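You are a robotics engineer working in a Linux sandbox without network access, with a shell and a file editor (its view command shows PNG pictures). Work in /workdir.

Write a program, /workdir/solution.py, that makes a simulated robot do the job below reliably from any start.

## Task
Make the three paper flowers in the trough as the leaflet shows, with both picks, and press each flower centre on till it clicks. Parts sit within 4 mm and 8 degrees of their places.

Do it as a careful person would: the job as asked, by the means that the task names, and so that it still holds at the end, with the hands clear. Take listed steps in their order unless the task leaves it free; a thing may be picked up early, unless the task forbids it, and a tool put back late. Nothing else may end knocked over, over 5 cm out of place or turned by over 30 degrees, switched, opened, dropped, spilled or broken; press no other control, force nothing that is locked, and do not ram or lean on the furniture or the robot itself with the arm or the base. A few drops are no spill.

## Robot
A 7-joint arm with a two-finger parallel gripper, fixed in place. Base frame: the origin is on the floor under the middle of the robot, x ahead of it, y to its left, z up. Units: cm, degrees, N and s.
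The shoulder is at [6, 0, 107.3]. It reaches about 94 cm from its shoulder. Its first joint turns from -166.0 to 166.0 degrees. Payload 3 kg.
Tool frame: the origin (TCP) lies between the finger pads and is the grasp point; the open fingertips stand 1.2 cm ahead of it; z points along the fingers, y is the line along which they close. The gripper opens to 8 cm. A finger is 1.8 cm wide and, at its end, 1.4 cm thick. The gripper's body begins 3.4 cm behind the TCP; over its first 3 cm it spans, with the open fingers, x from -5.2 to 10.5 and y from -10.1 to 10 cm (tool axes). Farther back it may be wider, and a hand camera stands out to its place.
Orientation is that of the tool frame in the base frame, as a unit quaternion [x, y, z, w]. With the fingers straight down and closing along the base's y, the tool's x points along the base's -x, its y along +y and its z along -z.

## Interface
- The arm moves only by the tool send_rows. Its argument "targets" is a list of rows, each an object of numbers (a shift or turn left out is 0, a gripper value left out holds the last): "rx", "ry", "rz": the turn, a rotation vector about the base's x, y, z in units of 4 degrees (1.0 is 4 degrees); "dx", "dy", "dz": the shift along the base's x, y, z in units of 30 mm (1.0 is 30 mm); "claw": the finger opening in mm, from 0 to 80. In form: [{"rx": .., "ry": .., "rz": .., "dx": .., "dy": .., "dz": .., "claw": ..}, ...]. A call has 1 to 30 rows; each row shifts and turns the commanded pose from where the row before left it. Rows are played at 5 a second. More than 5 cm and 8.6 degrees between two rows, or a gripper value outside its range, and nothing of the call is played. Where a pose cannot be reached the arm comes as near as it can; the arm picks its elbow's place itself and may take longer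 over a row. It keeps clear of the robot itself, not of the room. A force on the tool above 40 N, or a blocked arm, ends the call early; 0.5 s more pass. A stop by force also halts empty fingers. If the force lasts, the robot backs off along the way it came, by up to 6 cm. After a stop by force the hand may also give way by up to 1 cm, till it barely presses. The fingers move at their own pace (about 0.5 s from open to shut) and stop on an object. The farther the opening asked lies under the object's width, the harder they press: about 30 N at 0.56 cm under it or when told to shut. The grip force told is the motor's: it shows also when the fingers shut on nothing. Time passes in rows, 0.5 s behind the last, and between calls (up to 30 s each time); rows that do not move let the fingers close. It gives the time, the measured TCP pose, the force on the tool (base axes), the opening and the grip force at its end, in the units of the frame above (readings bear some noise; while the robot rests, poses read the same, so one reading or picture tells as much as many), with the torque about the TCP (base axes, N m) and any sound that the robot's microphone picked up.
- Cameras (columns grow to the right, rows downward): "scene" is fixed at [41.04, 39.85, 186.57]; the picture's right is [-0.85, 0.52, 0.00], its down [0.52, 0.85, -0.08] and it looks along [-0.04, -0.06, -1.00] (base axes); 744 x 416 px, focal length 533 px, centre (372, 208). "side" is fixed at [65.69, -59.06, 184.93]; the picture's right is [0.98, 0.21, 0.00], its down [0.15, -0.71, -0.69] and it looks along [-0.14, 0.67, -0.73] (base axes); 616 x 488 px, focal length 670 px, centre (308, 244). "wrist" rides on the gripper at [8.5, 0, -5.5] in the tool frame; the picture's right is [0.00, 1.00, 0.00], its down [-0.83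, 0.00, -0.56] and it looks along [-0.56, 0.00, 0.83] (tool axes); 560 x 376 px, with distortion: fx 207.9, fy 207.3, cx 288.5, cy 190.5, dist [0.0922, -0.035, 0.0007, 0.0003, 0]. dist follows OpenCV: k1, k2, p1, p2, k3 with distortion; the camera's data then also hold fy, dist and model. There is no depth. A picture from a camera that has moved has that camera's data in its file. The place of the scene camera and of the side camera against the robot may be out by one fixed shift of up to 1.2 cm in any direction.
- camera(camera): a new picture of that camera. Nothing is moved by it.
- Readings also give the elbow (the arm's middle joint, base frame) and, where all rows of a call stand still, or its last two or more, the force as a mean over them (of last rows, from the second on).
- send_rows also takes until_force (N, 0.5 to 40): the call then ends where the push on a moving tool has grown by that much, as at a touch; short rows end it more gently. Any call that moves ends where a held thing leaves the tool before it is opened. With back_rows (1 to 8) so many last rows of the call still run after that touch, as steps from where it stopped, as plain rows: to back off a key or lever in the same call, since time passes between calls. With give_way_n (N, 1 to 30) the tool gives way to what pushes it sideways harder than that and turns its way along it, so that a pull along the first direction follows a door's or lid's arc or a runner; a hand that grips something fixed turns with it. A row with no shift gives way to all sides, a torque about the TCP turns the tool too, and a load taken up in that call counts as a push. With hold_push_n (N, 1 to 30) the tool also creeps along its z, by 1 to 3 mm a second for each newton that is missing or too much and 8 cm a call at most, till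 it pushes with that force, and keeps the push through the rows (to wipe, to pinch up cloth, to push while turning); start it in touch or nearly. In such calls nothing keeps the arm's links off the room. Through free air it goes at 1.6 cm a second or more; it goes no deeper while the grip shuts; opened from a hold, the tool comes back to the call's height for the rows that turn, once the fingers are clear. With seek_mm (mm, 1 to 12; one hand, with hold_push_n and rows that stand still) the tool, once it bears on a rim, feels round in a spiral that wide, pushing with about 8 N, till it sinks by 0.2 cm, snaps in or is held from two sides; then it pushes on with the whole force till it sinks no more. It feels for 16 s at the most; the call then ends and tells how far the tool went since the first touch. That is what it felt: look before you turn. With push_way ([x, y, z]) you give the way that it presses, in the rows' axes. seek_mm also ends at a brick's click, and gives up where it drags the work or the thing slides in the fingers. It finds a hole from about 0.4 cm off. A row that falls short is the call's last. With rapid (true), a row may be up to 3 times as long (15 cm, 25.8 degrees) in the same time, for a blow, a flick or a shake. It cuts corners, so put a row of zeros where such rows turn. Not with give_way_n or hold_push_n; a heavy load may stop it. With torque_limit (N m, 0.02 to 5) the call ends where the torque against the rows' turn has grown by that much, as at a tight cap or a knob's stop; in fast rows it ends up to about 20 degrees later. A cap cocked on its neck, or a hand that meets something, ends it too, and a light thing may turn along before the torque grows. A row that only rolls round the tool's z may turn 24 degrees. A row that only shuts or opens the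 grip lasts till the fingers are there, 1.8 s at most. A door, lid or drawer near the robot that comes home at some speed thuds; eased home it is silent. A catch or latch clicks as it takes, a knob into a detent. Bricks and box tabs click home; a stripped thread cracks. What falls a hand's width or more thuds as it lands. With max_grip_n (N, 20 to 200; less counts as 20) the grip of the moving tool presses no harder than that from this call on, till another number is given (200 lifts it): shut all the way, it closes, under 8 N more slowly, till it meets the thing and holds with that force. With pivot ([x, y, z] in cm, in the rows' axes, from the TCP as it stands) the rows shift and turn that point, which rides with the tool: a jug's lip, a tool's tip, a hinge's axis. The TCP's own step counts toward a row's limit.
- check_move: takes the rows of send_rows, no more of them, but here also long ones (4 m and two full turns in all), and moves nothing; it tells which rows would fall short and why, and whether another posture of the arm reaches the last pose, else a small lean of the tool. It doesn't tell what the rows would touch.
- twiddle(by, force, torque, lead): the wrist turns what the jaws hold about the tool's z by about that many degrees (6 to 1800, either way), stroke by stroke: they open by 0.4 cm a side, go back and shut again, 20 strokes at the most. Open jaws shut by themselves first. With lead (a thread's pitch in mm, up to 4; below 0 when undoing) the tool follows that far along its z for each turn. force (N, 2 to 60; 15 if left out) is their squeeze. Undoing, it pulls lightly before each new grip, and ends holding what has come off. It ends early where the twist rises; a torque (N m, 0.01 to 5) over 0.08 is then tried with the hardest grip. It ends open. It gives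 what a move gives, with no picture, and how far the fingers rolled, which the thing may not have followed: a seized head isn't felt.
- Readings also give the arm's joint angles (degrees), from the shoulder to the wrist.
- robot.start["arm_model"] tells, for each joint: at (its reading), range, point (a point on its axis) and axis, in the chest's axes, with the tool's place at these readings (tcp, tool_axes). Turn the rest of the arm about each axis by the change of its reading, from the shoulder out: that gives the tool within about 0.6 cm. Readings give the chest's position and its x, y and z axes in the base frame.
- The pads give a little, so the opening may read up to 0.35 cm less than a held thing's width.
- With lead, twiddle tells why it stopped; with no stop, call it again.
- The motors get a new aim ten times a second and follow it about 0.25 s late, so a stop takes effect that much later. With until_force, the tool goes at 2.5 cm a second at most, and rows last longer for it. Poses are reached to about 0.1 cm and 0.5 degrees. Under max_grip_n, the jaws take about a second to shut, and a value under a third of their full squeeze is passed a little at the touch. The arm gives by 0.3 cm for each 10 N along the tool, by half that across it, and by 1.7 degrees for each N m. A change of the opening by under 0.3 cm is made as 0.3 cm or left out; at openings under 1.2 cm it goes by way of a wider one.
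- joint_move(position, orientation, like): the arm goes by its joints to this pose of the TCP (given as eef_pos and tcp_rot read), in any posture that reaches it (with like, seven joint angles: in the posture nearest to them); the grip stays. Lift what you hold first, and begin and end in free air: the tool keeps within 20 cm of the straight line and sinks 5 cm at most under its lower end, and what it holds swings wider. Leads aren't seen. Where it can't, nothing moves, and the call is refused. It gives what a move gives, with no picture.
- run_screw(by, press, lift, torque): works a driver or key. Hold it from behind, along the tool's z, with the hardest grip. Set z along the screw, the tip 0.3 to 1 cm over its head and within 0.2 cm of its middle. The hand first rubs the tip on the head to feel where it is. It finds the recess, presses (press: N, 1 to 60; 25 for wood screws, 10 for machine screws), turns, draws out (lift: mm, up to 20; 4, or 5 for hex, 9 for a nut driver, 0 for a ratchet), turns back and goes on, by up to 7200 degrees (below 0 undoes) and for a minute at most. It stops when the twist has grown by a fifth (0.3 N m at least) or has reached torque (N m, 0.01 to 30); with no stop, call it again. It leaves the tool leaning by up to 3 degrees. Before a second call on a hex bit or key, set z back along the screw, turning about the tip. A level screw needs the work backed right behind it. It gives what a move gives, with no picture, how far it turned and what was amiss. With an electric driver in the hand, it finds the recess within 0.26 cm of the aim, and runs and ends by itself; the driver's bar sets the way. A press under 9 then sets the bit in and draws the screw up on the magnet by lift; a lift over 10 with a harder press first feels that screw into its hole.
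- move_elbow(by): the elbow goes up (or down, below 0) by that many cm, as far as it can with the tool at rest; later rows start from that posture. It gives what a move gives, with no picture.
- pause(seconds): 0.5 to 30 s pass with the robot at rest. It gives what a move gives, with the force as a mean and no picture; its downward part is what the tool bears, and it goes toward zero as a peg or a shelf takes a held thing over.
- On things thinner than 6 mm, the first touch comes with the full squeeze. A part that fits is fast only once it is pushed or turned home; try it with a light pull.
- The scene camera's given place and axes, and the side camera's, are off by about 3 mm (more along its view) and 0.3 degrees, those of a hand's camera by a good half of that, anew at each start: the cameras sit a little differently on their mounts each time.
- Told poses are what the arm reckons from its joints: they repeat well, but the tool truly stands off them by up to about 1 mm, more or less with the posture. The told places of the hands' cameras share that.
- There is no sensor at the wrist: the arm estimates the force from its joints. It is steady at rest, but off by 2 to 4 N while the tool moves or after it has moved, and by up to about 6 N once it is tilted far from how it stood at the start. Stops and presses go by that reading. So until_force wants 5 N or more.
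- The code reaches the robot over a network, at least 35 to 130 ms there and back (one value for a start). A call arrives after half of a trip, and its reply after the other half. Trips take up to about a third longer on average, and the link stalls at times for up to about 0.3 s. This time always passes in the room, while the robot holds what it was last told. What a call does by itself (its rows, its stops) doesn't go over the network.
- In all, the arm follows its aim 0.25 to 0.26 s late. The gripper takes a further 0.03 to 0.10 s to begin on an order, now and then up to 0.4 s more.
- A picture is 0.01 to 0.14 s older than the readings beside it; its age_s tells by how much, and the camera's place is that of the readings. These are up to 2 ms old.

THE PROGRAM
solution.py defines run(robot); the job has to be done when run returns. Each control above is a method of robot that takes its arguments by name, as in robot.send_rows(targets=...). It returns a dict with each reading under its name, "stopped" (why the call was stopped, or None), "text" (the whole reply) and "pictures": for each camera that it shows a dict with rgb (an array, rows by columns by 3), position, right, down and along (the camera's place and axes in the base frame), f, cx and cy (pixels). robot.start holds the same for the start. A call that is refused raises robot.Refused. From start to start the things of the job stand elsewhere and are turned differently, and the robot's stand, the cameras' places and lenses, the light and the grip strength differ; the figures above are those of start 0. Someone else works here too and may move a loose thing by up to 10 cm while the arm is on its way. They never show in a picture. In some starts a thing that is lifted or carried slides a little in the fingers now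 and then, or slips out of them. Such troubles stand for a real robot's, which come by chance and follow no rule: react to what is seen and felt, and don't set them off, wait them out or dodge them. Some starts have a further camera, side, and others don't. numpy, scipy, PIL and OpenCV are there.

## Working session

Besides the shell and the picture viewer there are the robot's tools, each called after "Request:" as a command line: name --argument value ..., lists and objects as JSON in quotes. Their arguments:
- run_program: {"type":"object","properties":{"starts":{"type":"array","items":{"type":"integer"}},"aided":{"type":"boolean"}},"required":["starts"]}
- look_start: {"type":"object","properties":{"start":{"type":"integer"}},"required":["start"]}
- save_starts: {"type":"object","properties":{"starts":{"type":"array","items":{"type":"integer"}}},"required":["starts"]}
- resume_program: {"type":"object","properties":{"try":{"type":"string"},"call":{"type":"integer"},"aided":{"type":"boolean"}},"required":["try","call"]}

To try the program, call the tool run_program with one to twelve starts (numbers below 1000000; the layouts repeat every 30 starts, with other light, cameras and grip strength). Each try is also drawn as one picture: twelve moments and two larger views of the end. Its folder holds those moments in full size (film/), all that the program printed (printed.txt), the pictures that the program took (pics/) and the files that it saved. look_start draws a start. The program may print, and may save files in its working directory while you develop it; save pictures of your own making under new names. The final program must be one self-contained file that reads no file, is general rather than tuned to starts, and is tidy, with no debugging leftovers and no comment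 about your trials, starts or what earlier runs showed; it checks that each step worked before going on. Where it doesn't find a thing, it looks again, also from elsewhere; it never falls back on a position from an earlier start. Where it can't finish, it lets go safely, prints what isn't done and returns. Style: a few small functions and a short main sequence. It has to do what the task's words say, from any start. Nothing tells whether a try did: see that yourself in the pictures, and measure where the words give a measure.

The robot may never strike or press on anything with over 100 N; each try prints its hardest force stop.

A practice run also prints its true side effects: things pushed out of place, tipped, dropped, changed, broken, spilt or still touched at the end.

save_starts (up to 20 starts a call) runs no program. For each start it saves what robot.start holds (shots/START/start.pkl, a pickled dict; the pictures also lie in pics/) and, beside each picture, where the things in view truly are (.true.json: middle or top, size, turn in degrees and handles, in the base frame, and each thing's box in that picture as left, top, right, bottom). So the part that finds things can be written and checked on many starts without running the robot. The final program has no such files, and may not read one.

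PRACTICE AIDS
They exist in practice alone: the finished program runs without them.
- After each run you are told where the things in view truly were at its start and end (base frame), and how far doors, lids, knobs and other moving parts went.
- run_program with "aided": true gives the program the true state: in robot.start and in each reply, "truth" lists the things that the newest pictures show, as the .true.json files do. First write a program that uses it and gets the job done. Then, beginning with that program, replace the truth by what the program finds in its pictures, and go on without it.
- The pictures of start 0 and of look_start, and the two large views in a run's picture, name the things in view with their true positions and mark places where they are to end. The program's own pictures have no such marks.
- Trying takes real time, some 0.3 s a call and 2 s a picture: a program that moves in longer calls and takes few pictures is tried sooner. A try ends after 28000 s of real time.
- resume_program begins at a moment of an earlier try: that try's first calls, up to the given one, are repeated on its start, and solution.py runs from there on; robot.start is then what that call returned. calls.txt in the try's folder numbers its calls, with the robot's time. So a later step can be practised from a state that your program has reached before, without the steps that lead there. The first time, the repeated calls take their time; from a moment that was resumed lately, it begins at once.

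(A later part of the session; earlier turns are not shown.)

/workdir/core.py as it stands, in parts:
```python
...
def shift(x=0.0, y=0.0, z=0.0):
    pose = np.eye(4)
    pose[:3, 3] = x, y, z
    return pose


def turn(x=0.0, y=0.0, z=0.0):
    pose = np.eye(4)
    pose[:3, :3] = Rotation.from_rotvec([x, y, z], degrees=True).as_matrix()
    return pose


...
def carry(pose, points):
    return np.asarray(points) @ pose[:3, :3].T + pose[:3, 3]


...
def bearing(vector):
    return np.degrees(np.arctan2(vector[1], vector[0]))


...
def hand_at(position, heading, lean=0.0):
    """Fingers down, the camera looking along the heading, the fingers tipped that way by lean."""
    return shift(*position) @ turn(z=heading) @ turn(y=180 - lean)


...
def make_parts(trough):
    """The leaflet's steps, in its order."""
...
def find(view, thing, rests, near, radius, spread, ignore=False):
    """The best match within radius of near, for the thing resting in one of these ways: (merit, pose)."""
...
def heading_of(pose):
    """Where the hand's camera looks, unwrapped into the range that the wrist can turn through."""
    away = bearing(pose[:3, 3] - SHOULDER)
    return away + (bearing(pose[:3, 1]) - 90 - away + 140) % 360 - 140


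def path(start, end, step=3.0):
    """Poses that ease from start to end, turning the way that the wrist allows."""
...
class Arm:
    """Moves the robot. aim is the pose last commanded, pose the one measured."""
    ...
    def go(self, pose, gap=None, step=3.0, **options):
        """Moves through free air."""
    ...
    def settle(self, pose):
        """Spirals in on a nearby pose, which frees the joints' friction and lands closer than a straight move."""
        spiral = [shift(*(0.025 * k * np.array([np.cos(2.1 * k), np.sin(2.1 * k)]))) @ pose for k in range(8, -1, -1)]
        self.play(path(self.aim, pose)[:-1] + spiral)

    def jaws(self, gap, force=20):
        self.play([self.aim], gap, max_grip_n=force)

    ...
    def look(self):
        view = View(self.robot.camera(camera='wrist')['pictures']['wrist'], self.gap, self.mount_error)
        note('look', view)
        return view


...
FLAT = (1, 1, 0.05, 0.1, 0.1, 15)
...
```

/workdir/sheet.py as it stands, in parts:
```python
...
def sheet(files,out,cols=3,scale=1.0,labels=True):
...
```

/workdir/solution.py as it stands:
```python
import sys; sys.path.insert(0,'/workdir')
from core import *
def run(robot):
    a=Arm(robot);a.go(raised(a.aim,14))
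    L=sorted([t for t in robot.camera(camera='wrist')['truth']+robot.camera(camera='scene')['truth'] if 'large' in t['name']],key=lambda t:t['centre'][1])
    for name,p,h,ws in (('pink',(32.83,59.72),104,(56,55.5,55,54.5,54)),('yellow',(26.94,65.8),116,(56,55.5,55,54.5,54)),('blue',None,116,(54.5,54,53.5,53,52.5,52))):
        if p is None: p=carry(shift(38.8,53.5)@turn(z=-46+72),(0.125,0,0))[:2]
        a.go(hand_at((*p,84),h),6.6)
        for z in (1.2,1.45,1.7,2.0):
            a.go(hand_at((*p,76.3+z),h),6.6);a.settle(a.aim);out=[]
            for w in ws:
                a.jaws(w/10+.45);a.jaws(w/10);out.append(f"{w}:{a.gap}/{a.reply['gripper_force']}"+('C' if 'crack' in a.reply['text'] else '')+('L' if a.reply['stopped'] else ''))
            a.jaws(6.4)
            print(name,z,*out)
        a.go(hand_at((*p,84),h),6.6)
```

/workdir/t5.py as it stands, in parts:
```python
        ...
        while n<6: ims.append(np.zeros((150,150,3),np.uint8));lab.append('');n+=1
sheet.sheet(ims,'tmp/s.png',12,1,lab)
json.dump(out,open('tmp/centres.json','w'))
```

Request:
resume_program --try "runs/016_start0" --call 230 --aided true

```text
start 0: the program ran to its end; ended at 523 s after 173 calls; force stops 0; side effects: none; picture: runs/018_start0/film.png
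truly, at the start (base frame, cm): flower trough middle [50.8, 32.3, 77.4], turned -110.0 degrees; short stem middle [77.1, 15.6, 79.9], turned -45.0 degrees; leaf pair middle [26.1, 41.4, 76.7], turned -56.0 degrees; large petal ring middle [32.8, 59.7, 76.9], turned -46.0 degrees; small petal ring middle [32.2, 47.3, 76.8], turned -46.0 degrees; long stem middle [81.7, 11.0, 81.4], turned -45.0 degrees; leaf pair middle [20.2, 47.5, 76.7], turned -41.0 degrees; large petal ring middle [26.9, 65.8, 76.9], turned -46.0 degrees; small petal ring middle [26.3, 53.4, 76.8], turned -46.0 degrees; medium stem middle [72.6, 20.2, 80.6], turned -45.0 degrees; leaf pair middle [14.3, 53.7, 76.7], turned -26.0 degrees; large petal ring middle [38.8, 53.5, 76.9], turned -46.0 degrees; small petal ring middle [20.5, 59.5, 76.8], turned -46.0 degrees; heart pick middle [73.3, 6.8, 78.3], turned -45.0 degrees; butterfly pick middle [68.0, 12.1, 78.3], turned -45.0 degrees; flower centre middle [59.8, 3.0, 76.3], turned 115.0 degrees
truly, at the end (base frame, cm): flower trough middle [50.8, 32.3, 77.4], turned -110.0 degrees; short stem middle [53.9, 39.1, 81.5], turned 12.0 degrees; leaf pair middle [53.9, 39.1, 81.5], turned -91.0 degrees; large petal ring middle [32.8, 59.7, 76.9], turned -46.0 degrees; small petal ring middle [32.3, 47.3, 76.8], turned -46.0 degrees; long stem middle [51.4, 32.1, 83.0], turned -21.0 degrees; leaf pair middle [51.4, 32.1, 81.5], turned -84.0 degrees; large petal ring middle [27.0, 65.9, 76.9], turned -46.0 degrees; small petal ring middle [26.4, 53.5, 76.8], turned -46.0 degrees; medium stem middle [48.8, 25.0, 82.2], turned -35.0 degrees; leaf pair middle [48.8, 25.0, 81.5], turned -86.0 degrees; large petal ring middle [38.9, 53.6, 76.9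], turned -46.0 degrees; small petal ring middle [20.5, 59.5, 76.8], turned -46.0 degrees; heart pick middle [50.2, 36.5, 79.9], turned 71.0 degrees; butterfly pick middle [47.7, 29.4, 79.9], turned 70.0 degrees; flower centre middle [59.6, 3.1, 76.3], turned 115.0 degrees
pink 1.2 56:5.6/0.6 55.5:5.6/0.7 55:5.54/0.5 54.5:5.45/1.0L 54:5.39/0.8L
pink 1.45 56:5.6/0.9 55.5:5.6/0.1 55:5.54/0.8 54.5:5.45/0.8 54:5.39/0.9L
pink 1.7 56:5.6/0.7 55.5:5.6/0.0 55:5.34/2.2 54.5:5.51/2.0 54:5.31/2.1L
pink 2.0 56:5.63/0.0 55.5:5.54/0.9 55:5.34/0.8 54.5:5.45/1.1 54:5.39/0.8L
yellow 1.2 56:5.6/0.3 55.5:5.6/0.6 55:5.54/0.0 54.5:5.45/0.1 54:5.45/0.1
yellow 1.45 56:5.63/0.1 55.5:5.54/0.1 55:5.54/0.1 54.5:5.45/0.1 54:5.45/0.1
yellow 1.7 56:5.63/0.0 55.5:5.54/0.0 55:5.54/0.1 54.5:5.45/0.0 54:5.45/0.1
yellow 2.0 56:5.63/0.1 55.5:5.54/0.0 55:5.54/0.0 54.5:5.45/0.1 54:5.45/0.1
blue 1.2 54.5:5.45/0.0 54:5.45/0.1 53.5:5.37/0.7 53:5.31/1.0 52.5:5.22/1.5L 52:5.13/2.0L
blue 1.45 54.5:5.42/0.2 54:5.42/0.0 53.5:5.37/1.3 53:5.28/0.4 52.5:4.76/13.8 52:5.25/0.2
blue 1.7 54.5:5.45/0.0 54:5.45/0.0 53.5:5.34/0.1 53:5.34/0.1 52.5:5.25/0.0 52:5.25/0.1
blue 2.0 54.5:5.45/0.0 54:5.45/0.2 53.5:5.34/0.0 53:5.34/0.1 52.5:5.25/0.1 52:5.25/0.1
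```

```bash
cd /workdir; for r in 004 005 006 007 008 009; do echo "== $r"; wc -l runs/${r}_start0/solution.py | cut -c1-5; grep -vE "^(import|from)" runs/${r}_start0/solution.py | grep -n -i -E "large|small|ring|hub" | cut -c1-220 | head -12; done; cut -c1-200 runs/007_start0/printed.txt | head -50
```

```text
== 004
25 ru
== 005
32 ru
== 006
34 ru
12:    truth(robot,['large'])
15:    truth(robot,['large'])
17:    truth(robot,['large'])
21:    truth(robot,['large'])
== 007
22 ru
== 008
25 ru
14:        a.go(p+UP*96,tool(44),claw=w+12);a.go(p+UP*78);a.truth('ring',p);a.claw(w-5,max_grip_n=20);a.go(p+UP*96)
15:        a.go(s+UP*96,tool(h1));a.go(s+UP*(top+1.7+.5));a.truth('ring',s)
16:        a.go(s+UP*(top-2.4+.8*k+1.7+.1),step=.2,until_force=6);a.truth('ring',s)
17:        a.claw(w+10);a.go(s+UP*96);a.truth('large' if k==0 else 'small',s);a.truth('stem',s)
== 009
25 ru
14:        a.go(p+UP*96,tool(44),claw=w+12);a.go(p+UP*78);a.truth('ring',p);a.claw(w-5,max_grip_n=20);a.go(p+UP*96)
15:        a.go(s+UP*96,tool(h1));a.go(s+UP*(top+1.7+.5));a.truth('ring',s)
16:        a.go(s+UP*(top-2.4+.8*k+1.7+.1),step=.2,until_force=6);a.truth('ring',s)
17:        a.claw(w+10);a.go(s+UP*96);a.truth('large' if k==0 else 'small',s);a.truth('stem',s)
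-> [ 40.  30. 102.] err [-0.03  0.07  0.01] [-0.   0.1  0. ] F [-1.5, 1.0, 1.1] gap 8.0 0.0 
-> [73.3  6.8 92. ] err [ 0.11  0.06 -0.08] [0.1 0.4 0. ] F [-1.1, 0.0, 0.7] gap 4.49 0.0 
-> [73.3  6.8 81. ] err [-0.02  0.1   0.03] [-0.   0.1 -0.1] F [-2.7, 0.4, 1.8] gap 4.49 0.0 
claw 15 2.49 17.6 [-2.9, 1.5, 1.7] 
-> [73.3  6.8 92. ] err [ 0.02 -0.02  0.01] [0.  0.3 0. ] F [0.0, 0.4, -0.4] gap 2.49 17.8 
-> [50.16 36.52 92.  ] err [ 0.12  0.02 -0.04] [-0.1 -0.1  0.2] F [-1.2, 1.0, -0.8] gap 2.49 17.1 
-> [50.16 36.52 85.7 ] err [ 0.05  0.04 -0.04] [-0.1  0.1 -0. ] F [0.3, 0.3, 1.5] gap 2.49 17.2 
    {'name': 'heart pick', 'centre': [50.1, 36.5, 83.0], 'yaw': -110.0, 'tilt': 1, 'foot_top_z': [80.2, 85.9]}
-> [50.16 36.52 85.  ] err [0.05 0.03 0.04] [-0.2  0.2 -0. ] F [-0.1, -0.5, 1.5] gap 2.49 17.4 
-> [50.16 36.52 84.5 ] err [ 0.13  0.02 -0.01] [-0.2  0.2 -0. ] F [-2.4, 1.0, 1.7] gap 2.49 18.1 
-> [50.16 36.52 84.  ] err [ 0.13 -0.02 -0.01] [-0.2  0.2 -0. ] F [-1.9, 0.9, 1.9] gap 2.49 17.4 
-> [50.16 36.52 83.5 ] err [ 0.14 -0.01 -0.01] [-0.2  0.2 -0. ] F [-2.6, 1.6, 1.8] gap 2.49 17.7 
-> [50.16 36.52 81.  ] err [0.14 0.01 1.56] [-0.2  0.2 -0. ] F [-3.3, -0.8, 4.9] gap 2.49 17.3 ["stopped in row 6: the force on the tool changed by as much as was asked; the commanded pose now lies on
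    {'name': 'heart pick', 'centre': [50.2, 36.5, 80.0], 'yaw': -110.0, 'tilt': 1, 'foot_top_z': [77.1, 82.8]}
claw 45 4.49 0.0 [-2.4, 0.1, 1.9] 
-> [50.16 36.52 92.  ] err [-0.07 -0.01  0.08] [ 0.2 -0.3 -0.1] F [-1.8, -0.3, -0.9] gap 4.49 0.0 
    {'name': 'heart pick', 'centre': [50.2, 36.5, 80.0], 'yaw': -110.0, 'tilt': 0, 'foot_top_z': [77.1, 82.8]}
-> [68.  12.1 92. ] err [-0.08  0.2   0.02] [-0.  0.  0.] F [-1.8, 0.4, 0.0] gap 4.49 0.1 
-> [68.  12.1 81. ] err [-0.04  0.14  0.02] [-0.  0.  0.] F [-1.7, 1.5, 1.2] gap 4.49 0.1 
claw 15 2.67 17.2 [-2.0, 2.8, 0.5] 
-> [68.  12.1 92. ] err [-0.03  0.04  0.07] [-0.  0.  0.] F [-1.1, 1.5, 0.8] gap 2.67 17.3 
-> [47.59 29.48 92.  ] err [-0.1   0.06  0.07] [ 0.2 -0.4 -0. ] F [-0.3, 1.3, -0.3] gap 2.67 18.1 
-> [47.59 29.48 85.7 ] err [-0.07  0.1  -0.02] [ 0.3 -0.3 -0. ] F [-0.8, 0.2, 1.5] gap 2.67 17.3 
    {'name': 'butterfly pick', 'centre': [47.5, 29.5, 83.0], 'yaw': -110.0, 'tilt': 3, 'foot_top_z': [80.2, 85.9]}
-> [47.59 29.48 85.  ] err [-0.09  0.04  0.02] [ 0.2 -0.2 -0. ] F [-1.1, 1.8, 0.4] gap 2.67 17.7 
-> [47.59 29.48 84.5 ] err [-0.09  0.11  0.06] [ 0.4 -0.3  0.1] F [-0.2, 2.4, 1.9] gap 2.67 17.1 
-> [47.59 29.48 84.  ] err [-0.01  0.08  0.03] [ 0.3 -0.2 -0. ] F [-1.9, 0.9, 1.8] gap 2.67 17.5 
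-> [47.59 29.48 83.5 ] err [-0.03  0.05  0.22] [ 0.5 -0.4  0.1] F [-0.6, 2.0, 4.8] gap 2.67 17.5 
-> [47.59 29.48 81.  ] err [0.02 0.07 2.36] [ 0.3 -0.3 -0. ] F [0.0, 1.0, 2.1] gap 2.67 17.7 ["stopped in row 3: the force on the tool changed by as much as was asked; the commanded pose now lies on t
    {'name': 'butterfly pick', 'centre': [47.6, 29.5, 80.7], 'yaw': -110.0, 'tilt': 2, 'foot_top_z': [77.8, 83.6]}
claw 45 4.47 0.1 [0.2, 1.4, 0.8] 
-> [47.59 29.48 92.  ] err [-0.09 -0.04 -0.01] [-0.  -0.   0.1] F [0.0, 0.0, 0.5] gap 4.47 0.0 
    {'name': 'butterfly pick', 'centre': [47.6, 29.4, 80.0], 'yaw': -110.0, 'tilt': 0, 'foot_top_z': [77.1, 82.8]}
-> [77.1 15.6 96. ] err [-0.15  0.06 -0.07] [-0.2  0.2  0.3] F [-1.7, 0.5, 0.4] gap 2.99 0.0 
-> [77.1 15.6 81.9] err [-0.06  0.01  0.09] [-0.3 -0.   0.1] F [-0.8, 0.7, 0.6] gap 2.99 0.1 
claw 0 0.61 18.6 [-0.3, 1.3, 0.4] 
-> [77.1 15.6 98. ] err [-0.1   0.   -0.04] [-0.4  0.1  0.1] F [-0.9, 0.9, 0.9] gap 0.61 18.1 
-> [53.93 39.14 98.  ] err [-0.06  0.01 -0.02] [-0.1  0.1  0.1] F [-0.4, -0.2, 0.5] gap 0.61 18.0 
-> [53.93 39.14 86.6 ] err [-0.01  0.01  0.04] [0.  0.1 0.2] F [-1.9, 1.7, 0.5] gap 0.61 18.1 
    {'name': 'short stem', 'centre': [54.1, 39.1, 84.6], 'yaw': -75.0, 'tilt': 0, 'foot_top_z': [80.2, 89.0]}
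-> [53.93 39.14 85.9 ] err [-0.01  0.05  0.02] [-0.1  0.1  0.2] F [-0.5, -1.0, 0.9] gap 0.61 18.3 
-> [53.93 39.14 85.4 ] err [-0.01  0.06 -0.01] [-0.1  0.1  0.2] F [-1.0, -0.2, 1.6] gap 0.61 18.7 
-> [53.93 39.14 84.9 ] err [0.02 0.06 0.01] [-0.1  0.1  0.2] F [-1.3, 0.3, 1.9] gap 0.61 18.8 
-> [53.93 39.14 81.4 ] err [-0.01  0.04  2.22] [-0.2  0.2  0.2] F [-1.9, -0.4, 2.0] gap 0.58 18.1 ["stopped in row 8: the force on the tool changed by as much as was asked; the commanded pose now lies
    {'name': 'short stem', 'centre': [54.0, 39.1, 81.6], 'yaw': -71.0, 'tilt': 2, 'foot_top_z': [77.2, 86.1]}
claw 30 2.99 0.1 [-1.3, 0.3, 1.4] 
-> [53.93 39.14 96.  ] err [-0.08  0.04  0.03] [0. 0. 0.] F [-0.4, -0.1, 0.4] gap 2.99 0.0 
    {'name': 'short stem', 'centre': [53.9, 39.1, 81.5], 'yaw': -71.0, 'tilt': 0, 'foot_top_z': [77.1, 85.9]}
-> [81.7 11.  96. ] err [-0.05  0.05  0.14] [ 0.2  0.1 -0.2] F [-0.7, 1.4, 0.0] gap 2.99 0.0 
-> [81.7 11.  84.9] err [0.05 0.08 0.06] [-0.   0.1 -0.4] F [0.5, -0.8, -0.4] gap 2.99 0.0 
```

```bash
cd /workdir; cat runs/004_start0/solution.py | tail -14 | cut -c1-200; echo; tail -18 runs/005_start0/solution.py | cut -c1-200; cut -c1-210 runs/005_start0/printed.txt | tail -22; sed -n 5,22p runs/006_start0/solution.py | cut -c1-200; cat runs/010_start0/solution.py | cut -c1-220; cut -c1-200 runs/010_start0/printed.txt | head -40
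```

```text
    t=time.time()
    r=robot.send_rows(targets=[row]*n)
    print('->',pos,time.time()-t,list(r.keys()),r['text'],list(r['pictures']))
    return r
def run(robot):
    print(os.getcwd(),os.listdir('.'),dir(robot))
    st=robot.start
    st=go(robot,st,[45,42,104],tool(45,0))
    r=robot.camera(camera='wrist');print(r['text'],list(r.keys()))
    st=go(robot,st,[54,47,96],tool(45,20))
    robot.camera(camera='wrist')
    for a in (-10,0,10):
        st=go(robot,st,[58+a*.7,51-a*.7,94],tool(45,20))
        robot.camera(camera='wrist')

    st=go(robot,st,p+[-5,-4,14],tool(h,10))
    # trough
    st=go(robot,st,[50.8,32.3,92],tool(-20,0)); robot.camera(camera='wrist')
    st=go(robot,st,[50.8,32.3,85],tool(-20,0)); robot.camera(camera='wrist')
    st=go(robot,st,[50.8,32.3,95],tool(45,0))
    # petals
    for p in ([32.8,59.7,81],[26.3,53.4,81],[20.2,47.5,81]):
        st=go(robot,st,[p[0],p[1],90],tool(45,0)); robot.camera(camera='wrist')
        st=go(robot,st,p,tool(45,0)); robot.camera(camera='wrist')
        st=go(robot,st,np.array(p)+[-2,-2,-1.],tool(45,35)); robot.camera(camera='wrist')
        st=go(robot,st,[p[0],p[1],90],tool(45,0))
    st=go(robot,st,[45,30,100],tool(45,0))
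    st=go(robot,st,[66,6,92],tool(45,0)); robot.camera(camera='wrist')
    st=go(robot,st,[68,7,85],tool(45,25)); robot.camera(camera='wrist')
    st=go(robot,st,[73,12,89],tool(45,25)); robot.camera(camera='wrist')
    st=go(robot,st,[59.8,3,90],tool(0,0))
    st=go(robot,st,[59.8,3,79],tool(0,0)); robot.camera(camera='wrist')
    st=go(robot,st,[59.8,3,78],tool(0,30)); robot.camera(camera='wrist')
-> [50.8 32.3 92. ] err [-0.01 -0.02  0.08] [-0.04 -0.23 -0.28] F [1.2, 0.9, 0.9] gap 8.0 None [22.4, 13.0, 13.5, 126.4, -4.8, 41.0, 59.4]
-> [50.8 32.3 85. ] err [ 0.    0.   -0.01] [-0.23  0.04  0.3 ] F [-1.0, 0.4, 1.1] gap 8.0 None [23.6, 21.5, 11.8, 126.7, -8.2, 32.6, 61.2]
-> [50.8 32.3 95. ] err [ 0.01 -0.04 -0.09] [0.06 0.15 0.28] F [-2.6, 1.1, -1.3] gap 8.0 None [12.6, 10.7, 23.5, 125.3, -5.9, 45.1, -5.4]
-> [32.8 59.7 90. ] err [0.01 0.08 0.02] [-0.26  0.02 -0.23] F [-1.6, 0.1, 0.1] gap 8.0 None [42.2, 33.0, 26.6, 102.0, -18.8, 49.7, 32.6]
-> [32.8 59.7 81. ] err [ 0.01 -0.07 -0.04] [ 0.15 -0.06  0.03] F [-0.6, -0.2, 2.9] gap 8.0 None [44.9, 41.8, 22.5, 102.0, -23.2, 40.7, 35.1]
-> [30.8 57.7 80. ] err [-0.06  0.05  0.06] [-0.22  0.12  0.1 ] F [-0.1, 1.2, 1.4] gap 8.0 None [107.4, 52.2, -52.0, 113.2, -75.5, -19.8, 115.5]
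-> [32.8 59.7 90. ] err [ 0.06 -0.09 -0.05] [-0.    0.    0.03] F [-0.8, 1.5, 0.4] gap 8.0 None [42.6, 32.5, 25.8, 102.7, -18.1, 48.9, 32.0]
-> [26.3 53.4 90. ] err [-0.01 -0.04  0.01] [ 0.19 -0.17 -0.23] F [0.6, 0.7, 0.4] gap 8.0 None [40.5, 20.0, 29.0, 122.5, -15.0, 40.5, 34.7]
-> [26.3 53.4 81. ] err [-0.07  0.07  0.07] [ 0.04 -0.11 -0.08] F [-0.8, 1.4, 1.8] gap 8.0 None [45.1, 31.1, 23.2, 121.3, -23.0, 31.6, 40.1]
-> [24.3 51.4 80. ] err [0.04 0.07 0.04] [-0.2   0.17 -0.04] F [-0.1, 1.1, 2.8] gap 8.0 None [114.2, 39.3, -38.5, 141.4, -0.5, -20.9, 43.7]
-> [26.3 53.4 90. ] err [-0.03 -0.02 -0.03] [ 0.3  -0.12  0.28] F [-0.1, 0.7, -1.3] gap 8.0 None [77.7, 17.7, -8.6, 122.9, 4.0, 39.4, 21.1]
-> [20.2 47.5 90. ] err [ 0.   -0.01 -0.09] [-0.04  0.11  0.03] F [-0.7, 1.3, -0.1] gap 8.0 None [80.7, 7.4, -7.2, 138.1, 1.6, 34.6, 27.1]
-> [20.2 47.5 81. ] err [0.12 0.04 0.03] [-0.19  0.17  0.03] F [-0.7, -0.5, 0.3] gap 8.0 None [78.7, 20.2, -4.8, 137.4, 4.5, 22.7, 24.8]
-> [18.2 45.5 80. ] err [-0.01 -0.08  0.03] [ 0.01  0.13 -0.23] F [-0.7, 1.0, 1.0] gap 8.0 None [123.1, 34.4, -34.4, 153.3, 18.9, -26.5, 34.0]
-> [20.2 47.5 90. ] err [-0.12  0.06  0.01] [ 0.09 -0.21  0.28] F [-2.0, 0.2, 0.2] gap 8.0 None [118.8, 10.2, -44.4, 138.0, 12.0, 35.2, 19.7]
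-> [ 45  30 100] err [ 0.06  0.02 -0.01] [ 0.3  -0.12  0.03] F [-1.0, 1.6, 0.4] gap 8.0 None [101.3, -9.6, -63.1, 134.8, -11.0, 49.7, 0.7]
-> [66  6 92] err [ 0.07 -0.08 -0.11] [-0.09  0.21  0.03] F [-1.7, 0.9, 1.4] gap 8.0 None [55.5, 32.8, -53.9, 113.1, 34.0, 51.6, -61.4]
-> [68  7 85] err [-0.03  0.04  0.05] [ 0.14 -0.19 -0.18] F [-2.4, 1.2, 0.5] gap 8.0 None [37.1, 32.4, -31.6, 117.6, 72.0, 30.9, -95.1]
-> [73 12 89] err [-0.08  0.    0.01] [ 0.    0.15 -0.2 ] F [0.0, -1.1, -0.3] gap 8.0 None [41.3, 35.7, -34.9, 107.7, 63.8, 35.5, -81.3]
-> [59.8  3.  90. ] err [ 0.08 -0.03  0.02] [-0.23 -0.11  0.34] F [-1.0, 0.9, -0.1] gap 8.0 None [65.9, 29.3, -63.3, 127.2, 37.7, 45.2, -22.9]
-> [59.8  3.  79. ] err [ 0.   -0.04 -0.01] [ 0.23  0.34 -0.23] F [-0.8, -0.5, 0.3] gap 8.0 None [52.7, 41.1, -46.5, 124.3, 52.4, 37.4, -31.5]
-> [59.8  3.  78. ] err [-0.01  0.07  0.05] [-0.06 -0.27  0.22] F [-1.4, 1.1, 1.7] gap 8.0 None [50.5, 40.6, -37.3, 125.0, 127.4, 13.0, -99.4]
    st=go(robot,st,[32.8,59.7,90],tool(44,0))
    for i in range(2): st=rows(robot,[dict(dx=0)])
    for i in range(6): st=rows(robot,[dict(dx=0.01)])
    for i in range(6): st=rows(robot,[dict(dx=-0.01)])
    for i in range(4): st=rows(robot,[dict(dy=0.02),dict(dx=0),dict(dx=0)])
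    for i in range(4): st=go(robot,st,[32.8,59.7,85],tool(44,0))
    robot.camera(camera='side')
    st=go(robot,st,[32.8,59.7,78.0],tool(44,0),claw=68)
    st=go(robot,st,[32.8,59.7,78.0],tool(44,0))
    truth(robot,['large'])
    for c in (62,58,55,52,50):
        st=rows(robot,[dict(claw=c)],max_grip_n=20)
    truth(robot,['large'])
    st=go(robot,st,[32.8,59.7,84.0],tool(44,0))
    truth(robot,['large'])
    st=go(robot,st,[32.8,59.7,78.1],tool(44,0))
    st=rows(robot,[dict(claw=68)])
    st=go(robot,st,[32.8,59.7,90.0],tool(44,0))
import sys; sys.path.insert(0,'/workdir')
from dev import *
def run(robot):
    a=Arm(robot)
    import io,contextlib
    rings=[t for t in robot.start['truth'] if 'ring' in t['name']]
    for t in rings:
        p=np.array(t['centre'])*[1,1,0];w=t['size'][0]*10
        with contextlib.redirect_stdout(io.StringIO()):
            a.go(p+UP*88,tool(t['yaw']+90),claw=w+10);a.go(p+UP*78)
        out=[]
        for c in np.arange(w+4,w-22,-3.0):
            r=a.rows([dict(claw=c)],max_grip_n=20)
            out.append('%.2f:%.1f%s'%(r['finger_gap'],r['gripper_force'],'L' if r['stopped'] else ''))
            if 'crack' in r['text']: out.append('CRACK at %.0f'%c);break
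        print(t['size'],' '.join(out))
        with contextlib.redirect_stdout(io.StringIO()):
            a.claw(w+10);a.go(p+UP*88)
[5.6, 5.2, 1.1] 6.00:0.1 5.71:0.2 5.31:1.8 5.10:0.1L CRACK at 51
[4.0, 3.7, 1.0] 4.41:0.1 4.12:0.0 3.36:14.6L 3.60:4.1 3.39:11.8 3.31:15.5 3.31:15.0 3.31:15.5 3.31:15.7
[5.6, 5.4, 1.1] 6.03:0.0 5.71:0.1 5.28:2.0 5.10:3.2L 4.55:3.5L CRACK at 48
[4.0, 4.0, 1.0] 4.38:0.1 4.09:0.0 3.86:2.0 3.65:7.9 3.42:11.3 3.16:13.6 CRACK at 29
[5.4, 5.5, 1.1] 5.77:0.0 5.48:0.1 5.19:0.8L 4.96:2.7L 4.52:4.7L 4.38:4.2L CRACK at 43
[3.9, 3.9, 1.0] 4.26:0.1 3.97:0.0 3.74:2.2 3.54:8.0 3.31:12.6 3.16:15.7 3.04:16.6 CRACK at 25
```

```bash
cd /workdir; cat > solution.py <<'E'
import sys; sys.path.insert(0,'/workdir')
from core import *
def run(robot):
    a=Arm(robot)
    for name,p,n in (('pink',(32.83,59.72),6),('yellow',(26.94,65.8),10),('blue',(38.82,53.52),5)):
        for off,z in ((0.5,1.7),(0.5,1.3),(0.5,2.05),(0.25,1.7),(0,0.95),(0,1.7)):
            a.go(hand_at((*p,82),heading_of(a.aim)),6.6)
            a.go(hand_at((*p,82),44),6.6)
            v=a.look();pt=[q for q in make_parts(None) if q.name==name+' ring'][0];a.mount_error=np.array([.02,-.12,.1])
            v=a.look();m,P=find(v,pt,[shift(z=76.3)@turn(z=k) for k in range(0,360//n,12)],np.array(p),2,FLAT)
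            yaw=bearing(P[:,0]);yaw=(yaw+46+180/n)%(360/n)-180/n-46
            h=yaw+90+off*(360/n if n%2==0 else 36)
            c=carry(shift(*P[:2,3])@turn(z=yaw),(.12*(n==5)*(1-2*off),0,76.3+z))
            a.go(hand_at(c,h),6.6);a.settle(a.aim);out=[];k=0
            for w in (60,56.5,53,49.5,46,42.5):
                a.jaws(w/10);f=a.reply['gripper_force'];out.append(f"{a.gap}/{f}"+('CRACK' if 'crack' in a.reply['text'] else '')+('L' if a.reply['stopped'] else ''))
                if f>0.5 or k:
                    k+=1
                    if k==2 or f>4 or (off==0 and w<54): break
            a.jaws(6.4)
            print(name,round(yaw),off,z,*out)
E
```

```text
(no output)
```

Request:
resume_program --try "runs/016_start0" --call 230

```text
start 0: the program crashed; ended at 450 s after 119 calls; force stops 0; side effects: flowers outer broken; flowers outer is still touched; picture: runs/019_start0/film.png
truly, at the start (base frame, cm): flower trough middle [50.8, 32.3, 77.4], turned -110.0 degrees; short stem middle [77.1, 15.6, 79.9], turned -45.0 degrees; leaf pair middle [26.1, 41.4, 76.7], turned -56.0 degrees; large petal ring middle [32.8, 59.7, 76.9], turned -46.0 degrees; small petal ring middle [32.2, 47.3, 76.8], turned -46.0 degrees; long stem middle [81.7, 11.0, 81.4], turned -45.0 degrees; leaf pair middle [20.2, 47.5, 76.7], turned -41.0 degrees; large petal ring middle [26.9, 65.8, 76.9], turned -46.0 degrees; small petal ring middle [26.3, 53.4, 76.8], turned -46.0 degrees; medium stem middle [72.6, 20.2, 80.6], turned -45.0 degrees; leaf pair middle [14.3, 53.7, 76.7], turned -26.0 degrees; large petal ring middle [38.8, 53.5, 76.9], turned -46.0 degrees; small petal ring middle [20.5, 59.5, 76.8], turned -46.0 degrees; heart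 pick middle [73.3, 6.8, 78.3], turned -45.0 degrees; butterfly pick middle [68.0, 12.1, 78.3], turned -45.0 degrees; flower centre middle [59.8, 3.0, 76.3], turned 115.0 degrees
truly, at the end (base frame, cm): flower trough middle [50.8, 32.3, 77.4], turned -110.0 degrees; short stem middle [53.9, 39.1, 81.5], turned 12.0 degrees; leaf pair middle [53.9, 39.1, 81.5], turned -91.0 degrees; large petal ring middle [30.2, 62.8, 76.1], turned -74.0 degrees; small petal ring middle [31.9, 48.6, 76.8], turned -44.0 degrees; long stem middle [51.4, 32.1, 83.0], turned -21.0 degrees; leaf pair middle [51.4, 32.1, 81.5], turned -84.0 degrees; large petal ring middle [26.1, 66.6, 82.0], turned -55.0 degrees; small petal ring middle [25.8, 54.5, 76.8], turned -44.0 degrees; medium stem middle [48.8, 25.0, 82.2], turned -35.0 degrees; leaf pair middle [48.8, 25.0, 81.5], turned -86.0 degrees; large petal ring middle [38.3, 55.0, 76.9], turned -44.0 degrees; small petal ring middle [19.7, 60.3, 76.8], turned -44.0 degrees; heart pick middle [50.2, 36.5, 79.9], turned 71.0 degrees; butterfly pick middle [47.7, 29.4, 79.9], turned 70.0 degrees; flower centre middle [59.6, 3.1, 76.3], turned 115.0 degrees
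pink -46 0.5 1.7 5.97/0.1 5.68/0.1 5.28/0.1 4.76/4.7L
pink -46 0.5 1.3 6.06/0.1 5.65/0.0 5.25/0.0 4.73/3.5L 4.52/5.5L
pink -47 0.5 2.05 6.0/0.1 5.6/0.1 5.31/0.1 4.93/0.8L 4.52/5.3L
pink -46 0.25 1.7 6.0/0.0 5.6/0.0 4.99/19.5
pink -48 0 0.95 6.03/0.0 5.63/0.1 5.16/2.2
pink -47 0 1.7 6.03/0.0 5.63/0.0 5.16/2.1
yellow -44 0.5 1.7 6.06/0.2 5.65/0.1 5.28/0.8 4.35/10.1CRACKL
yellow -44 0.5 1.3 6.03/0.0 5.63/0.0 5.34/0.1 4.93/0.0 4.52/2.1L 4.21/23.2
yellow -41 0.5 2.05 6.0/0.0 5.6/0.1 5.31/0.2 4.9/0.0 4.61/0.0 4.21/28.7L
yellow -42 0.25 1.7 6.06/0.1 5.65/0.0 5.34/0.1 4.96/0.5 4.58/1.0L 4.32/30.1L
Traceback (most recent call last):
  File "solution.py", line 11, in run
    yaw=bearing(P[:,0]);yaw=(yaw+46+180/n)%(360/n)-180/n-46
                ~^^^^^
TypeError: 'NoneType' object is not subscriptable
```

```bash
cd /workdir; python3 - <<'E'
import cv2,numpy as np,glob,sheet
ims=[]
fs=sorted(glob.glob('runs/016_start0/pics/*wrist.png'))
for f,c in (('runs/016_start1/pics/'+sorted(__import__('os').listdir('runs/016_start1/pics'))[-1],(290,270)),(fs[59],(290,260)),(fs[65],(210,275)),(fs[65],(375,275))):
    im=cv2.imread(f if f.endswith('png') else f.replace('.json','.png'));w=170 if len(ims)<2 else 80
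    im=cv2.getRectSubPix(im,(w,int(w*.7)),c);im=np.uint8(255*(im/255.)**.55)
    ims.append(cv2.resize(im,(850,595),interpolation=cv2.INTER_CUBIC))
sheet.sheet(ims,'tmp/s.png',2)
E
ls runs/019_start0/film | head -20
```

```text
00_324s.png
01_342s.png
02_342s.png
03_361s.png
04_382s.png
05_382s.png
06_402s.png
07_402s.png
08_424s.png
09_447s.png
10_447s.png
11_450s.png
```

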